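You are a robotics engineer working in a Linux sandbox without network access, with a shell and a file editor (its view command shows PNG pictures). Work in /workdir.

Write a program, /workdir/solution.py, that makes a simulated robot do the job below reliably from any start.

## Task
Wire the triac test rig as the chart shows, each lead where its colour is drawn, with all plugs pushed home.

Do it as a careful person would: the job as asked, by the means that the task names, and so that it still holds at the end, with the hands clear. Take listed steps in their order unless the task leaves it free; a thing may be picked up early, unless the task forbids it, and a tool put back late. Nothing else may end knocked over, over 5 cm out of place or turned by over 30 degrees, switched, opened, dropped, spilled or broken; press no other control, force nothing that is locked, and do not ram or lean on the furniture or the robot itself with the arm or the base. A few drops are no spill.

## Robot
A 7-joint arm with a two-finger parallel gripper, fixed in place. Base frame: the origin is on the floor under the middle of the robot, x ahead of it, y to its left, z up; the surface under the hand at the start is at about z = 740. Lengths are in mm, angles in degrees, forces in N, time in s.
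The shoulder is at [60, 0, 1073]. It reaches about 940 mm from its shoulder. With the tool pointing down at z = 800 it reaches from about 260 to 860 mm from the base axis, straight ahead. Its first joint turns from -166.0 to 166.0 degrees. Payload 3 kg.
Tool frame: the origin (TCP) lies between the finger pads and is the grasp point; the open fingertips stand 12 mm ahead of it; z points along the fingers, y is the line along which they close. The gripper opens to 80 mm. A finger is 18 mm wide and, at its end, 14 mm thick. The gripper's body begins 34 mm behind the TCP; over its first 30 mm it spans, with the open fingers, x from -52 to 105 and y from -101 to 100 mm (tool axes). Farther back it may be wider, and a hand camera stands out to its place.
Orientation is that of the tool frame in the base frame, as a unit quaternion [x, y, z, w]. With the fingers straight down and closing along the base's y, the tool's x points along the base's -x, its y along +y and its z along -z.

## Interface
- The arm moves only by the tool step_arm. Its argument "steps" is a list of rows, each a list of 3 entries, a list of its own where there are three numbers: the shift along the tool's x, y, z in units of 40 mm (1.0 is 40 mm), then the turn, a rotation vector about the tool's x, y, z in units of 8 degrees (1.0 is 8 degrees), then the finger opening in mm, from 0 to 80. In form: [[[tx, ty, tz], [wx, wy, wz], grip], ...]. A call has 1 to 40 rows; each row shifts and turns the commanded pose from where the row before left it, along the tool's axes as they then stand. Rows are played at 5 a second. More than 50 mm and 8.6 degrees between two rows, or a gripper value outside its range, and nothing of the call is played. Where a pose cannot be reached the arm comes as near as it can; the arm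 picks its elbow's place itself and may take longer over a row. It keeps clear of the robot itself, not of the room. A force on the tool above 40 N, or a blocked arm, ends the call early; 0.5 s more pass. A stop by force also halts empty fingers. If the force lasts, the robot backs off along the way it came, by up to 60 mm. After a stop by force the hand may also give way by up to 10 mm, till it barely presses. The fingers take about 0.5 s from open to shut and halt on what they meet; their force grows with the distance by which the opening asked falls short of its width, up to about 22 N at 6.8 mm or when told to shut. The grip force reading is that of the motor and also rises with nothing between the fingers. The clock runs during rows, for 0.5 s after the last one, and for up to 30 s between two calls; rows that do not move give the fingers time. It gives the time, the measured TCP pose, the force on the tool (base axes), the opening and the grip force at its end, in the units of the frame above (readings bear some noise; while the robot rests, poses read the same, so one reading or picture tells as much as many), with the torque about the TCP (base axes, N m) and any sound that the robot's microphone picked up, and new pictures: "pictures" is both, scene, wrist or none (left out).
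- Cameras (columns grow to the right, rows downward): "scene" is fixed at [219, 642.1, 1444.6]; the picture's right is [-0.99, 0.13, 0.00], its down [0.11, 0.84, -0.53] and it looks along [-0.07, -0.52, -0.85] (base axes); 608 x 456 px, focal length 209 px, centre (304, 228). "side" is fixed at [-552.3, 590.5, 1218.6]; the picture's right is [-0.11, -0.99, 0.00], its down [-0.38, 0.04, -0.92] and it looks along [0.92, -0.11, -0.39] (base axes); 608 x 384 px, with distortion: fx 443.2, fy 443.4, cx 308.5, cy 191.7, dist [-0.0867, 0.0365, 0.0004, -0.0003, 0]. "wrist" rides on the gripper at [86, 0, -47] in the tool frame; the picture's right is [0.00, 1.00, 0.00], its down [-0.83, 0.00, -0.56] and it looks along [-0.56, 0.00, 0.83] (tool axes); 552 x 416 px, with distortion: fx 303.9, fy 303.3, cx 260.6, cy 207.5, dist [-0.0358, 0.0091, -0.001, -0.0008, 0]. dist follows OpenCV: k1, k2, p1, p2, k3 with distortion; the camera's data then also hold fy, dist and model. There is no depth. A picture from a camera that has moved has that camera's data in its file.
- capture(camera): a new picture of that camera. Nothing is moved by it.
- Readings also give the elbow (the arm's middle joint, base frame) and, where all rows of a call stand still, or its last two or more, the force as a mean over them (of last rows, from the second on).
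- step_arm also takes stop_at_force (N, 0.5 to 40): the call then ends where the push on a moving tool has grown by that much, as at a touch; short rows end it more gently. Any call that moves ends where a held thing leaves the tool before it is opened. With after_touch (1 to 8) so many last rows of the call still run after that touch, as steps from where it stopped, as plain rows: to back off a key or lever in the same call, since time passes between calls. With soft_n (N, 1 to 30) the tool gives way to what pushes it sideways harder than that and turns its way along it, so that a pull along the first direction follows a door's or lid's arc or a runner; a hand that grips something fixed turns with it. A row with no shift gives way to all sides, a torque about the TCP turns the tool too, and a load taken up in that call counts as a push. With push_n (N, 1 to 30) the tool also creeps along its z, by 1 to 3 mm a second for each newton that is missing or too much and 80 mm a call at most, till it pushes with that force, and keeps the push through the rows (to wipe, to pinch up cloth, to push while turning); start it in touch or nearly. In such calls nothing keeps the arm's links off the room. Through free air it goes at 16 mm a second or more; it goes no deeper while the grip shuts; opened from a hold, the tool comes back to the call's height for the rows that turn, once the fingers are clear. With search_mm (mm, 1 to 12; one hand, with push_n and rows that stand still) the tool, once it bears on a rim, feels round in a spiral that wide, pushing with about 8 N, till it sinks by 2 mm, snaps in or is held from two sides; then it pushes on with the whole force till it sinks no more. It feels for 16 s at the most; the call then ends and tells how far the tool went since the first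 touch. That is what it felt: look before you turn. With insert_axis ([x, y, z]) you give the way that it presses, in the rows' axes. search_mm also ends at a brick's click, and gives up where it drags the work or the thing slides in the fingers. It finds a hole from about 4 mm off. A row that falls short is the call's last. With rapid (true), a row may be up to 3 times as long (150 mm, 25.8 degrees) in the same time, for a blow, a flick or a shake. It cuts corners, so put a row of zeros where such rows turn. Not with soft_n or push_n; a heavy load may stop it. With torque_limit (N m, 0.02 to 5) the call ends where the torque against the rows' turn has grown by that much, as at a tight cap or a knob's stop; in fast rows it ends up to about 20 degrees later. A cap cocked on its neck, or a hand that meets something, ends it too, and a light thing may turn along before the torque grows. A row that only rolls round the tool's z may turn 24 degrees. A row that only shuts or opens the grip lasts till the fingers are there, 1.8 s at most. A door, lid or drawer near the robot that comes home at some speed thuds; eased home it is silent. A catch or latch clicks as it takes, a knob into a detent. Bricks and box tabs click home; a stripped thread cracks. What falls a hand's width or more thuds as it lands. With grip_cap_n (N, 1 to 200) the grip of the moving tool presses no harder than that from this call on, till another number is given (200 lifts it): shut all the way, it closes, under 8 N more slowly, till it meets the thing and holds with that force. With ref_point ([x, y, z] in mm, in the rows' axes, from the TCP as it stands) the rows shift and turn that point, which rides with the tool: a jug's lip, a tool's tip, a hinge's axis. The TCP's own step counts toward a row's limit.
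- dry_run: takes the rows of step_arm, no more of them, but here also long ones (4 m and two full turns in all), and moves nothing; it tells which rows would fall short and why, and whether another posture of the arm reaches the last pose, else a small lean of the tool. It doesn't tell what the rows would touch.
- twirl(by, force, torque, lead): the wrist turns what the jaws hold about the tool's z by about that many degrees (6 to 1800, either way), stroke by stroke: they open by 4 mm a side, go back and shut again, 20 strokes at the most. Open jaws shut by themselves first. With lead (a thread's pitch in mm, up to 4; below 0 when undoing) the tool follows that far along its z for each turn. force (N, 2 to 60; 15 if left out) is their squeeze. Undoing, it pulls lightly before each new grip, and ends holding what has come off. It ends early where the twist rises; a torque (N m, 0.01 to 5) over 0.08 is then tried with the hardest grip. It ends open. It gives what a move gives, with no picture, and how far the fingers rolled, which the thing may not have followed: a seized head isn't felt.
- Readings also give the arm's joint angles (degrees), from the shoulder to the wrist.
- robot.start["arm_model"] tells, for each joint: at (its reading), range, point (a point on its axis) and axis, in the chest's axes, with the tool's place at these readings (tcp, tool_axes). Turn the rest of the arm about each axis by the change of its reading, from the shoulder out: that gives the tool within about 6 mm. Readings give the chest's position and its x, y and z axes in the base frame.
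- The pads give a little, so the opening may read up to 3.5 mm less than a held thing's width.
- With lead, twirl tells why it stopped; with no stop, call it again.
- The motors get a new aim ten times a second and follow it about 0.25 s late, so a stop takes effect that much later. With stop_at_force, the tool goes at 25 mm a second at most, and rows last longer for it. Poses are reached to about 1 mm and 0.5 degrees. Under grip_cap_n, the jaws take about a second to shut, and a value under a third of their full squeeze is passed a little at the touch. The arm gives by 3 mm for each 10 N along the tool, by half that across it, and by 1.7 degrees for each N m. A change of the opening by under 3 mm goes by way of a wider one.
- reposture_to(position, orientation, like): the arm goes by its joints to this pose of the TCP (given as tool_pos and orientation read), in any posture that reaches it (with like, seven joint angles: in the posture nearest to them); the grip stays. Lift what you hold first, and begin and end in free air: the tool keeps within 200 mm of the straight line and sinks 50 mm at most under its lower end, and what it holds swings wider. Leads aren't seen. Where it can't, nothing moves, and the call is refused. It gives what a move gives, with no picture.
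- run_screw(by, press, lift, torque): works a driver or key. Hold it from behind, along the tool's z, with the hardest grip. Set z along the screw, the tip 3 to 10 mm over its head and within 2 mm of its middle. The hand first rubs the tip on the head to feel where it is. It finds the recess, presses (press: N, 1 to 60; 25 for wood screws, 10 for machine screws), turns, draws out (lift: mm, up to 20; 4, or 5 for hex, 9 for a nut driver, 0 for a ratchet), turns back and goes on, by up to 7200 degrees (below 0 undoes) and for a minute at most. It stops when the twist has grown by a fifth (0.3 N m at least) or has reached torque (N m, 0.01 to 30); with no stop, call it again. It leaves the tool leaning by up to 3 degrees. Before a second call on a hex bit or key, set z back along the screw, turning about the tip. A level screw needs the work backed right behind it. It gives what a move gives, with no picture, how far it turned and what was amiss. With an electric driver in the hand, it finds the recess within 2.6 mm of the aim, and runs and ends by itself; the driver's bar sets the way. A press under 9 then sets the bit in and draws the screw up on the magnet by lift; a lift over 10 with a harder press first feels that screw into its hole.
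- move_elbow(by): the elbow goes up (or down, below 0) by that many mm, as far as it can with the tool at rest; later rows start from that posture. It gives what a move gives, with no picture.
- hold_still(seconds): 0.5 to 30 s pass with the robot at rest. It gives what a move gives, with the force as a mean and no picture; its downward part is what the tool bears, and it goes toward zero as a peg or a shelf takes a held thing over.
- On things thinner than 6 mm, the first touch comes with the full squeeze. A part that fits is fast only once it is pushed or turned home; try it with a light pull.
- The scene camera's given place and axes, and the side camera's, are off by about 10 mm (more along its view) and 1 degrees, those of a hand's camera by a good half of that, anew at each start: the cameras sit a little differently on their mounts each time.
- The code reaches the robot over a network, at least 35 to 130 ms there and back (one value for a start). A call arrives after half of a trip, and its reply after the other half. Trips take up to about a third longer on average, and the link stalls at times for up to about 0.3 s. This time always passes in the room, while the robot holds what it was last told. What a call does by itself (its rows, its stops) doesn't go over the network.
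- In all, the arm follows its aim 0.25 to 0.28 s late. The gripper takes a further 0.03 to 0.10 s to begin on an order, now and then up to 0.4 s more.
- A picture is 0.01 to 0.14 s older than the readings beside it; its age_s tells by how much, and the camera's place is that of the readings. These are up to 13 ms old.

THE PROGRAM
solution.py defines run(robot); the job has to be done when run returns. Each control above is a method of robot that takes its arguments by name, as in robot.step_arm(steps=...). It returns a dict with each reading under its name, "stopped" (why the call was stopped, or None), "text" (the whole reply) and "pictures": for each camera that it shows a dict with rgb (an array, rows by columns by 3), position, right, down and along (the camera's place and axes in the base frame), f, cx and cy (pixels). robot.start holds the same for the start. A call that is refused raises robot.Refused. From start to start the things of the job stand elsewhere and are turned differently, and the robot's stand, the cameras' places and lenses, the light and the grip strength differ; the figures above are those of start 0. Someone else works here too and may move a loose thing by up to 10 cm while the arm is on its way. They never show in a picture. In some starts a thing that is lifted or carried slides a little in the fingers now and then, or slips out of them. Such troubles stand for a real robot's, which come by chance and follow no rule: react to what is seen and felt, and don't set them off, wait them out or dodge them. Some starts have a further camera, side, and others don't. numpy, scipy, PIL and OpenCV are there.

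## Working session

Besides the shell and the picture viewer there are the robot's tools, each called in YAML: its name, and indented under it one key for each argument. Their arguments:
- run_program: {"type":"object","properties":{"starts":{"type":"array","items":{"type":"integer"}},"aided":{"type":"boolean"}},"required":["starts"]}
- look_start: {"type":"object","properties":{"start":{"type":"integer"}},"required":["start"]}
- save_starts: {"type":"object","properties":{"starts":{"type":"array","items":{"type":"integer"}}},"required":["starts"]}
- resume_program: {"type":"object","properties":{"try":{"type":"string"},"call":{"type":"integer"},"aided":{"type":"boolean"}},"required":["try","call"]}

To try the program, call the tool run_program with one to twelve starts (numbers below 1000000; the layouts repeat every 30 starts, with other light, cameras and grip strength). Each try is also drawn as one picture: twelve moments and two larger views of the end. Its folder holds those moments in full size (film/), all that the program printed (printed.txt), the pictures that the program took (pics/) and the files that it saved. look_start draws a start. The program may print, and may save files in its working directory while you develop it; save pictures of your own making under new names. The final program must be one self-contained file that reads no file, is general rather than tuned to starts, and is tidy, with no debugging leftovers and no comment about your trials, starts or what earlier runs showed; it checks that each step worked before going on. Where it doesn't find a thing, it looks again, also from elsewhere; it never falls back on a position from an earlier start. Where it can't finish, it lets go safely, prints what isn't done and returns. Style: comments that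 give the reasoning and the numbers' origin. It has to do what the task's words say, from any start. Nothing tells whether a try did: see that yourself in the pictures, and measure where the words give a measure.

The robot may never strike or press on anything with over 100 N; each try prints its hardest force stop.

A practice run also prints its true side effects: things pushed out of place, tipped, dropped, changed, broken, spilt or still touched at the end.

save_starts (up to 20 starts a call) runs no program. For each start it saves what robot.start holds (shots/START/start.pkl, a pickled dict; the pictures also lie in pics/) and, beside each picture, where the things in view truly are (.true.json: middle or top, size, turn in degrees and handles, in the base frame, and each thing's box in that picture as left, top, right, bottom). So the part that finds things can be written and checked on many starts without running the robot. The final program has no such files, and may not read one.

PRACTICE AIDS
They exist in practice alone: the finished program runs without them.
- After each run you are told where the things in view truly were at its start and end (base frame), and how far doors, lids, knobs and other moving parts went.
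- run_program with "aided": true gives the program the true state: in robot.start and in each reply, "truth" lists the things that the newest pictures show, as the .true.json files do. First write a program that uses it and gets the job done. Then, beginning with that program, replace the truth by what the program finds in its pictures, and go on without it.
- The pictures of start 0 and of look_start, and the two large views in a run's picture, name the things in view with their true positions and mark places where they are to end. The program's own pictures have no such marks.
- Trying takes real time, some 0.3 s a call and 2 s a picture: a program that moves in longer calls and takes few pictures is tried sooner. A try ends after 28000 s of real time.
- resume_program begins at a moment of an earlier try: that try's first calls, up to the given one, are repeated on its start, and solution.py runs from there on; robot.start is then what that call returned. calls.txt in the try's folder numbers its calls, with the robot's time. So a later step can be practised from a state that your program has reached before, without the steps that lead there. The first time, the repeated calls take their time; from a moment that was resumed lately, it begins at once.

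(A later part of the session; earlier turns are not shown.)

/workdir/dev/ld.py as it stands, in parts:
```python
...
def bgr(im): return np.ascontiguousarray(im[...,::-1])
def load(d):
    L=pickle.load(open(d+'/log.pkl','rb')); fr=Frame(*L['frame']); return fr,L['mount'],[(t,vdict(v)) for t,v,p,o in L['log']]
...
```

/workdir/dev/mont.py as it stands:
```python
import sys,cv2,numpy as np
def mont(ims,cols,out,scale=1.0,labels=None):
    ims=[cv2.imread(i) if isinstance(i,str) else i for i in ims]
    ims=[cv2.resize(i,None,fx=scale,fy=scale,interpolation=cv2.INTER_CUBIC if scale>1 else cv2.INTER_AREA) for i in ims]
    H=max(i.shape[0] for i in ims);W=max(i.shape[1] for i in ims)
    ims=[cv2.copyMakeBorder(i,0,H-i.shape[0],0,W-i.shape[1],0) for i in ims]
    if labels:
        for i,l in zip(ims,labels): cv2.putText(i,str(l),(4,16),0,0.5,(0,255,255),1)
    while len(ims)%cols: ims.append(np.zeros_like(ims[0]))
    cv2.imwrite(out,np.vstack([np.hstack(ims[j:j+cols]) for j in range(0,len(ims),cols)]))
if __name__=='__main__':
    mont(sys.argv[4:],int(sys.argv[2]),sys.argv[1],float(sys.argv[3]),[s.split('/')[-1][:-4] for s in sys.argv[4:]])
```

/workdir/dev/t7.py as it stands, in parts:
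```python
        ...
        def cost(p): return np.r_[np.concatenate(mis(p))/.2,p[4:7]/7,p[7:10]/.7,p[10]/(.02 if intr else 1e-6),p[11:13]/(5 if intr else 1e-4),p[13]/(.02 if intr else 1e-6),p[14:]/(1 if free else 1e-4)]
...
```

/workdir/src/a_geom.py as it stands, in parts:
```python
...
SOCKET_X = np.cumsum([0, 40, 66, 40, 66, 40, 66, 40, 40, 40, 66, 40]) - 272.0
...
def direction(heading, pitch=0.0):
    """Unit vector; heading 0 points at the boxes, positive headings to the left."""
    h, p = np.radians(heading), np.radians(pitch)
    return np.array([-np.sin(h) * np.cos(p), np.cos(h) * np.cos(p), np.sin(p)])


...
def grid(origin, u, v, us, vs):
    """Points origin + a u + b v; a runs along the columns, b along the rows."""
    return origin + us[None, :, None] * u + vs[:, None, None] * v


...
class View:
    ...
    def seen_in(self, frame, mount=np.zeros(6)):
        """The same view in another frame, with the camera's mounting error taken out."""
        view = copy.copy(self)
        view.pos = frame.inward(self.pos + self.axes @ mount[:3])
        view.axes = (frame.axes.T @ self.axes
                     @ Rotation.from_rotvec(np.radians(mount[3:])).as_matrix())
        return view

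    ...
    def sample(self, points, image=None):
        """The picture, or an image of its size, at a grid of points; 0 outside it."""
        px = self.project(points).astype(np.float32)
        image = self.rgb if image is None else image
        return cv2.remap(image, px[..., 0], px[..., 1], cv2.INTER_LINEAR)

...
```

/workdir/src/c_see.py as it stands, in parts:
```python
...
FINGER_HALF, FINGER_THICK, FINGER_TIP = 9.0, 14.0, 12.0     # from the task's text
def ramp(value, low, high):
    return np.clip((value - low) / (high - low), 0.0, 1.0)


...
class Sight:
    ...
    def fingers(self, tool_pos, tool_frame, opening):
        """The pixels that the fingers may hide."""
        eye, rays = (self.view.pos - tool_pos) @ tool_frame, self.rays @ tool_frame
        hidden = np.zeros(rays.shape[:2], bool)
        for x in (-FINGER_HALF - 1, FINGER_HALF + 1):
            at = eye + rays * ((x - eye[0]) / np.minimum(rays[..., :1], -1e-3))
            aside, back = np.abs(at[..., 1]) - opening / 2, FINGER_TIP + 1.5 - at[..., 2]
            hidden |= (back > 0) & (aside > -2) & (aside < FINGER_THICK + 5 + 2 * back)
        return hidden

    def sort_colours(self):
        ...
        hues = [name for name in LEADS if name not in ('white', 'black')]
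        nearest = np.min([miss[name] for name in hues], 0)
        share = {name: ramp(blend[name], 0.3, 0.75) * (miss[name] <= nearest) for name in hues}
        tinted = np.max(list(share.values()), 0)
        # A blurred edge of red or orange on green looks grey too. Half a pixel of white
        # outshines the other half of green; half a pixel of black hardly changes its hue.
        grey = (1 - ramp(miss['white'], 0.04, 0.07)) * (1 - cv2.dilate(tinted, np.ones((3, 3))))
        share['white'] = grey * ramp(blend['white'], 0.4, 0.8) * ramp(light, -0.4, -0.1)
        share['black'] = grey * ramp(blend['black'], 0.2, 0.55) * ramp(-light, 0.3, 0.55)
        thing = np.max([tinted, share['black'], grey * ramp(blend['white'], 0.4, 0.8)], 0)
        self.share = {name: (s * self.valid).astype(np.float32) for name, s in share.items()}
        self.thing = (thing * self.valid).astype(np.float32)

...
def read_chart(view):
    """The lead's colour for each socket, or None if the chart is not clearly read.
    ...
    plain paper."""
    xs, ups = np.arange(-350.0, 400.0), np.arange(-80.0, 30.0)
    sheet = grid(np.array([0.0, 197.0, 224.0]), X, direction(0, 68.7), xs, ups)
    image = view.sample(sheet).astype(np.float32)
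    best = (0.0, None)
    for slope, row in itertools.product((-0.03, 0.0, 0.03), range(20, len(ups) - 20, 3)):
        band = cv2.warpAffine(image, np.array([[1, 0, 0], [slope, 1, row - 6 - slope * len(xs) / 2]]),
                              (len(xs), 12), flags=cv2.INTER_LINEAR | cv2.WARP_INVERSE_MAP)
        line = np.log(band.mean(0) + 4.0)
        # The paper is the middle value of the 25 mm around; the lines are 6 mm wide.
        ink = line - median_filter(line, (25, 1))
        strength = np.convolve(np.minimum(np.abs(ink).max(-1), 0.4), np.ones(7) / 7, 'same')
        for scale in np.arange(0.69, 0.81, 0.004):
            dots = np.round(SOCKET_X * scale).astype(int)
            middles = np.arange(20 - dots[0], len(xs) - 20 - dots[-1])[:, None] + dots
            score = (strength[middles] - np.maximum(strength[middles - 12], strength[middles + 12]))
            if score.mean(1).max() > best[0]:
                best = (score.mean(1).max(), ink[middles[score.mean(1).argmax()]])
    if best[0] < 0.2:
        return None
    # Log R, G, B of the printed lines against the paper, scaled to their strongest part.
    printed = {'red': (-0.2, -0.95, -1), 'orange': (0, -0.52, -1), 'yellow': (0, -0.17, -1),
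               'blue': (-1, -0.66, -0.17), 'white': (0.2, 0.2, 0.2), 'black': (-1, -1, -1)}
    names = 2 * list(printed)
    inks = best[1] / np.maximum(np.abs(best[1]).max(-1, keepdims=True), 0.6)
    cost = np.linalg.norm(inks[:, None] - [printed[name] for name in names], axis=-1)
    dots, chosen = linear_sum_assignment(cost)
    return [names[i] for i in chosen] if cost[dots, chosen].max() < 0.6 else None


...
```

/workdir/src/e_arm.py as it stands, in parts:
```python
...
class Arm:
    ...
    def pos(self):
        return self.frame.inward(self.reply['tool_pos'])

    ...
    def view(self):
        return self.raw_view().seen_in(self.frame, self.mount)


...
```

View /workdir/v/m.png

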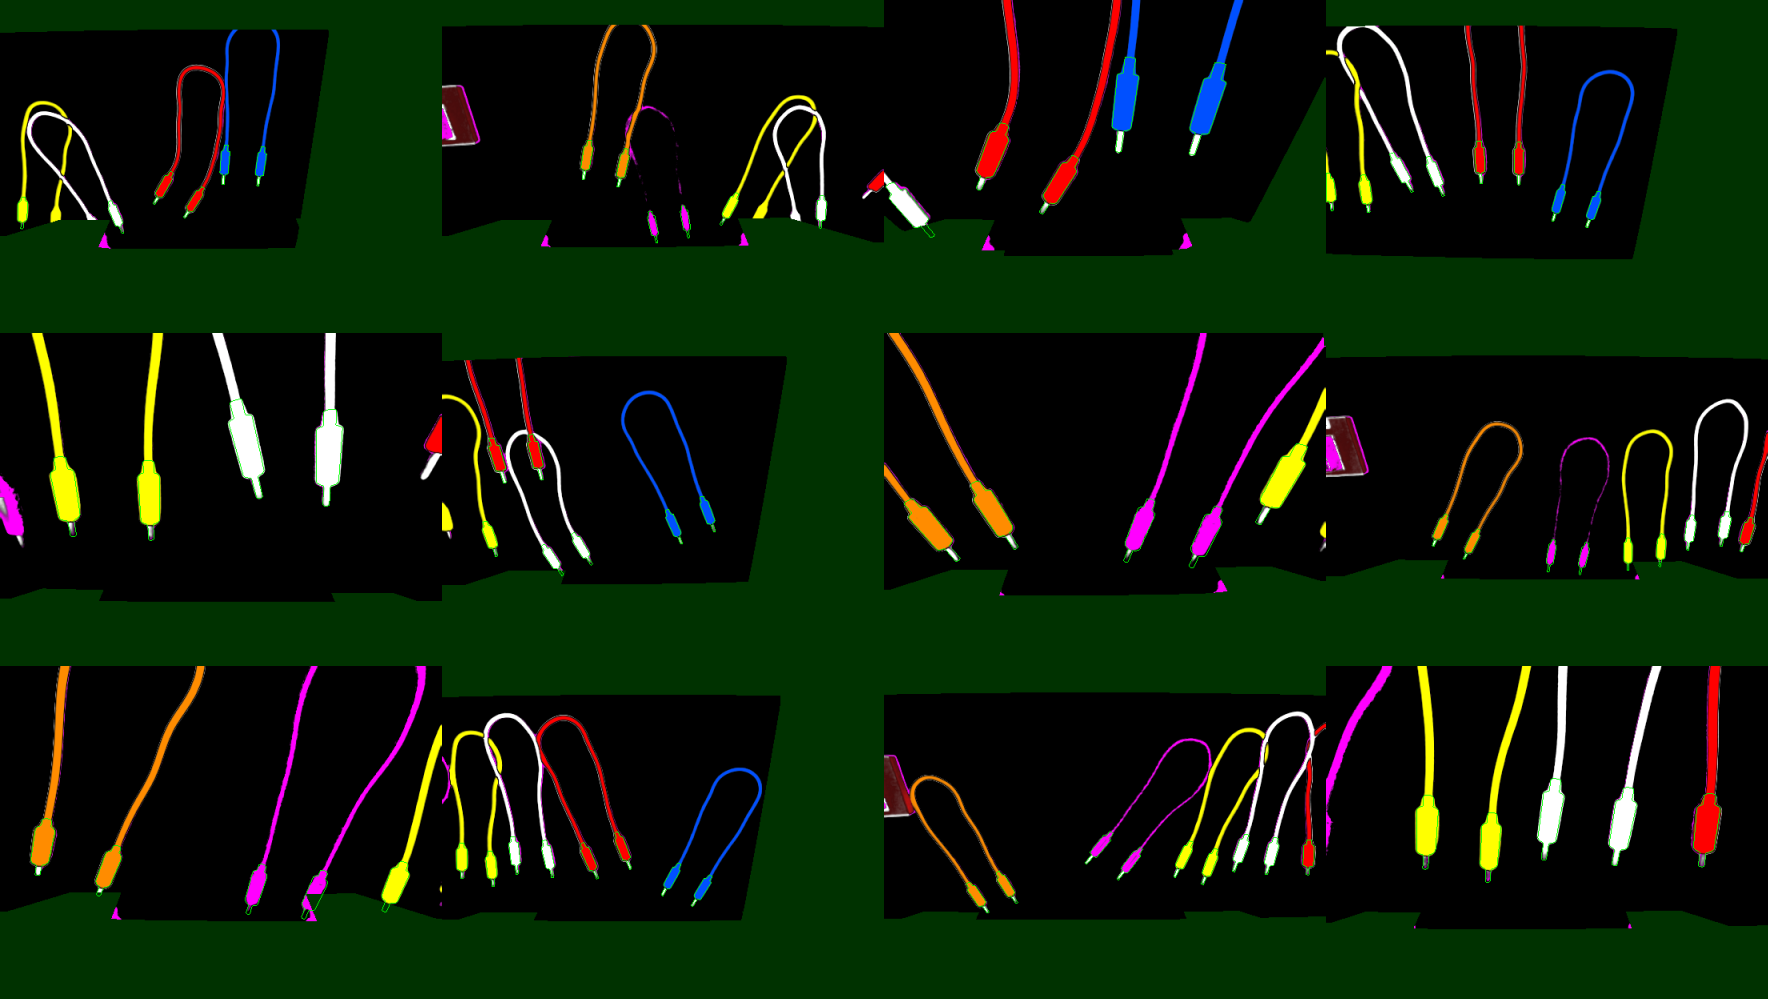

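```bash
cd /workdir && python - <<'E'
s=open('src/c_see.py').read()
s=s.replace("for x in (-FINGER_HALF - 1, FINGER_HALF + 1):","for x in np.linspace(-FINGER_HALF - 1, FINGER_HALF + 1, 6):")
s=s.replace("""        share['black'] = grey * ramp(blend['black'], 0.2, 0.55) * ramp(-light, 0.3, 0.55)
""","""        # From far up a black cable is three pixels wide, and the camera blurs hues more than that.
        faint = (0.0, 0.25) if self.view.pos[2] > 220 else (0.2, 0.55)
        share['black'] = grey * ramp(blend['black'], *faint) * ramp(-light, 0.35, 0.6)
""")
s=s.replace("    dots, chosen = linear_sum_assignment(cost)\n","    dots, chosen = linear_sum_assignment(cost)\n    read_chart.d=(best[0],inks,cost[dots,chosen])  # DEV\n")
open('src/c_see.py','w').write(s)
E
cd dev && python - <<'E'
from ld import *
ims=[]
for d in sorted(glob.glob('/workdir/runs/008*'))+['/workdir/runs/007_start23']:
    fr,mount,log=load(d)
    for t,v in log:
        if t=='chart':
            w=v.seen_in(fr,mount); r=read_chart(w); s,inks,c=read_chart.d; print(d[-8:],round(s,2),c, inks[c.argmax()])
            xs, ups = np.arange(-350.0, 400.0), np.arange(-80.0, 30.0)
            ims.append(bgr(w.sample(grid(np.array([0.0, 197.0, 224.0]), X, direction(0, 68.7), xs, ups))[::-1]))
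mont(ims,2,'/workdir/v/m.png',1)
E
```

```text
8_start4 0.34 [0.05 0.04 0.03 0.07 0.04 0.04 0.01 0.07 0.05 0.04 0.04 0.05] [-1.   -0.97 -0.94]
8_start4 0.34 [0.04 0.03 0.04 0.05 0.04 0.02 0.03 0.06 0.15 0.03 0.05 0.41] [0.43 0.4  0.47]
8_start5 0.3 [0.04 0.05 0.04 0.02 0.05 0.09 0.08 0.02 0.11 0.04 0.05 1.  ] [-0.4  -0.38 -0.34]
8_start5 0.3 [0.37 0.36 0.02 0.01 0.05 0.08 0.06 0.02 0.06 0.05 0.05 0.97] [-0.38 -0.36 -0.33]
8_start6 0.32 [0.21 0.03 0.03 0.01 0.04 0.05 0.06 0.   0.1  0.04 0.03 0.68] [-0.21 -0.2  -0.16]
8_start6 0.32 [0.28 0.03 0.02 0.   0.04 0.02 0.02 0.03 0.77 0.41 0.8  0.93] [0.8  0.58 0.79]
8_start8 0.32 [0.04 0.02 0.01 0.03 0.04 0.06 0.02 0.03 0.14 0.04 0.04 2.02] [-0.99 -0.97 -0.94]
8_start8 0.32 [0.21 0.03 0.01 0.03 0.1  0.11 0.14 0.04 1.19 1.   1.82 0.55] [1.   0.36 0.24]
_start23 0.35 [0.04 0.01 0.04 0.02 0.04 0.01 0.03 0.04 0.58 0.32 0.47 1.09] [0.85 0.73 0.9 ]
_start23 0.35 [0.04 0.03 0.03 0.03 0.04 0.01 0.01 0.03 0.24 0.09 0.17 0.68] [0.57 0.54 0.66]
```

View /workdir/v/m.png

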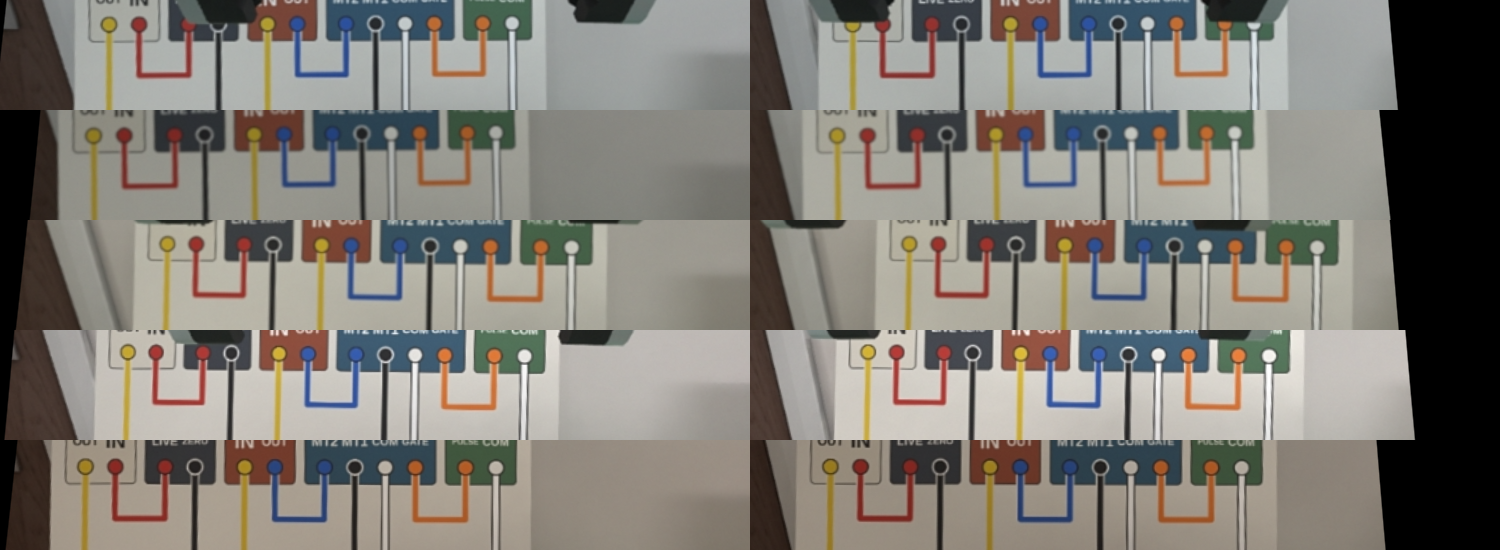

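```bash
cd /workdir && python - <<'E'
s=open('src/c_see.py').read()
a=s.index("        line = np.log(band.mean(0) + 4.0)"); b=s.index("    if best[0] < 0.2:")
s=s[:a]+'''        line = np.log(band.mean(0) + 4.0)
        # The paper is the middle value of the 25 mm around; the lines are 6 mm wide.
        paper = median_filter(line, (25, 1))
        ink = np.log(cv2.blur(band, (5, 1)).mean(0) + 4.0) - paper
        strength = np.convolve(np.minimum(np.abs(line - paper).max(-1), 0.4), np.ones(7) / 7, 'same')
        for scale in np.arange(0.69, 0.81, 0.004):
            dots = np.round(SOCKET_X * scale).astype(int)
            middles = np.arange(20 - dots[0], len(xs) - 20 - dots[-1])[:, None] + dots
            between = np.maximum(strength[middles - 12], strength[middles + 12])
            score = (strength[middles] - between).mean(1) - 0.5 * paper[middles, 0].std(1)
            if score.max() > best[0]:
                best = (score.max(), ink[middles[score.argmax()]])
'''+s[b:]
s=s.replace("if best[0] < 0.2:","if best[0] < 0.15:").replace("'white': (0.2, 0.2, 0.2)","'white': (-0.1, -0.1, -0.1)").replace("cost[dots, chosen].max() < 0.6","cost[dots, chosen].max() < 0.7")
open('src/c_see.py','w').write(s)
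E
cd dev && python - <<'E'
from ld import *
for d in sorted(glob.glob('/workdir/runs/008*'))+['/workdir/runs/007_start23']:
    fr,mount,log=load(d)
    for t,v in log:
        if t=='chart':
            w=v.seen_in(fr,mount); r=read_chart(w); s,inks,c=read_chart.d; print(d[-8:],round(s,2),c, r and ''.join(x[0] for x in r))
E
grep -h -A0 'survey\|close\|chart' /workdir/runs/008_start5/note.txt
```

```text
8_start4 0.33 [0.06 0.06 0.05 0.05 0.04 0.06 0.05 0.04 0.28 0.04 0.05 0.26] yrrbybbbwoow
8_start4 0.32 [0.05 0.04 0.04 0.04 0.04 0.04 0.06 0.04 0.43 0.01 0.04 0.65] yrrbybbbwoow
8_start5 0.3 [0.04 0.05 0.04 0.02 0.14 0.08 0.08 0.03 0.27 0.04 0.05 0.14] yrrbybbbwoow
8_start5 0.29 [0.35 0.39 0.04 0.01 0.04 0.08 0.08 0.02 0.36 0.03 0.05 0.08] yrrbybbbwoow
8_start6 0.31 [0.3  0.03 0.04 0.01 0.04 0.07 0.08 0.01 0.39 0.04 0.03 0.11] yrrbybbbwoow
8_start6 0.31 [0.04 0.03 0.03 0.01 0.04 0.07 0.07 0.01 0.4  0.02 0.18 0.16] yrrbybbbwoow
8_start8 0.31 [0.04 0.04 0.03 0.02 0.03 0.07 0.04 0.02 0.47 0.03 0.05 0.26] yrrbybbbwoow
8_start8 0.31 [0.24 0.04 0.03 0.02 0.04 0.06 0.06 0.02 0.4  0.04 0.2  0.24] yrrbybbbwoow
_start23 0.34 [0.04 0.02 0.02 0.03 0.04 0.07 0.07 0.03 0.36 0.03 0.03 0.23] yrrbybbbwoow
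_start23 0.34 [0.04 0.02 0.02 0.02 0.04 0.06 0.05 0.02 0.44 0.03 0.03 0.41] yrrbybbbwoow
chart [ 2.3 -0.6  1.9] None [56.2, 3.4, -0.5, 127.0, -12.9, 22.7, 21.5] [115.6, 84.4, 1383.2]
chart [-2.  -1.5  0.2] None [63.8, 9.3, 3.4, 118.6, -23.6, 27.7, 40.5] [114.6, 117.2, 1371.2]
survey [-0.2  0.7  0.1] None [68.8, 27.5, 11.4, 93.7, 1.6, 69.2, 33.6] [122.5, 210.4, 1317.9]
survey [-1.2  3.2 -1.7] None [44.3, 9.5, -0.4, 119.7, -0.1, 62.8, -1.1] [156.1, 92.7, 1371.0]
close [-0.4 -1.  -2.2] None [45.2, 31.0, -2.2, 114.6, 1.6, 35.0, -2.9] [228.0, 162.6, 1300.9]
close [-1.2 -0.9  3.3] None [60.4, 33.5, 1.1, 109.1, -0.7, 37.2, 17.3] [180.8, 212.1, 1290.4]
close [ 0.2 -2.5  1.3] None [75.7, 45.9, 1.6, 86.8, -1.4, 47.1, 32.7] [129.6, 274.4, 1230.6]
```

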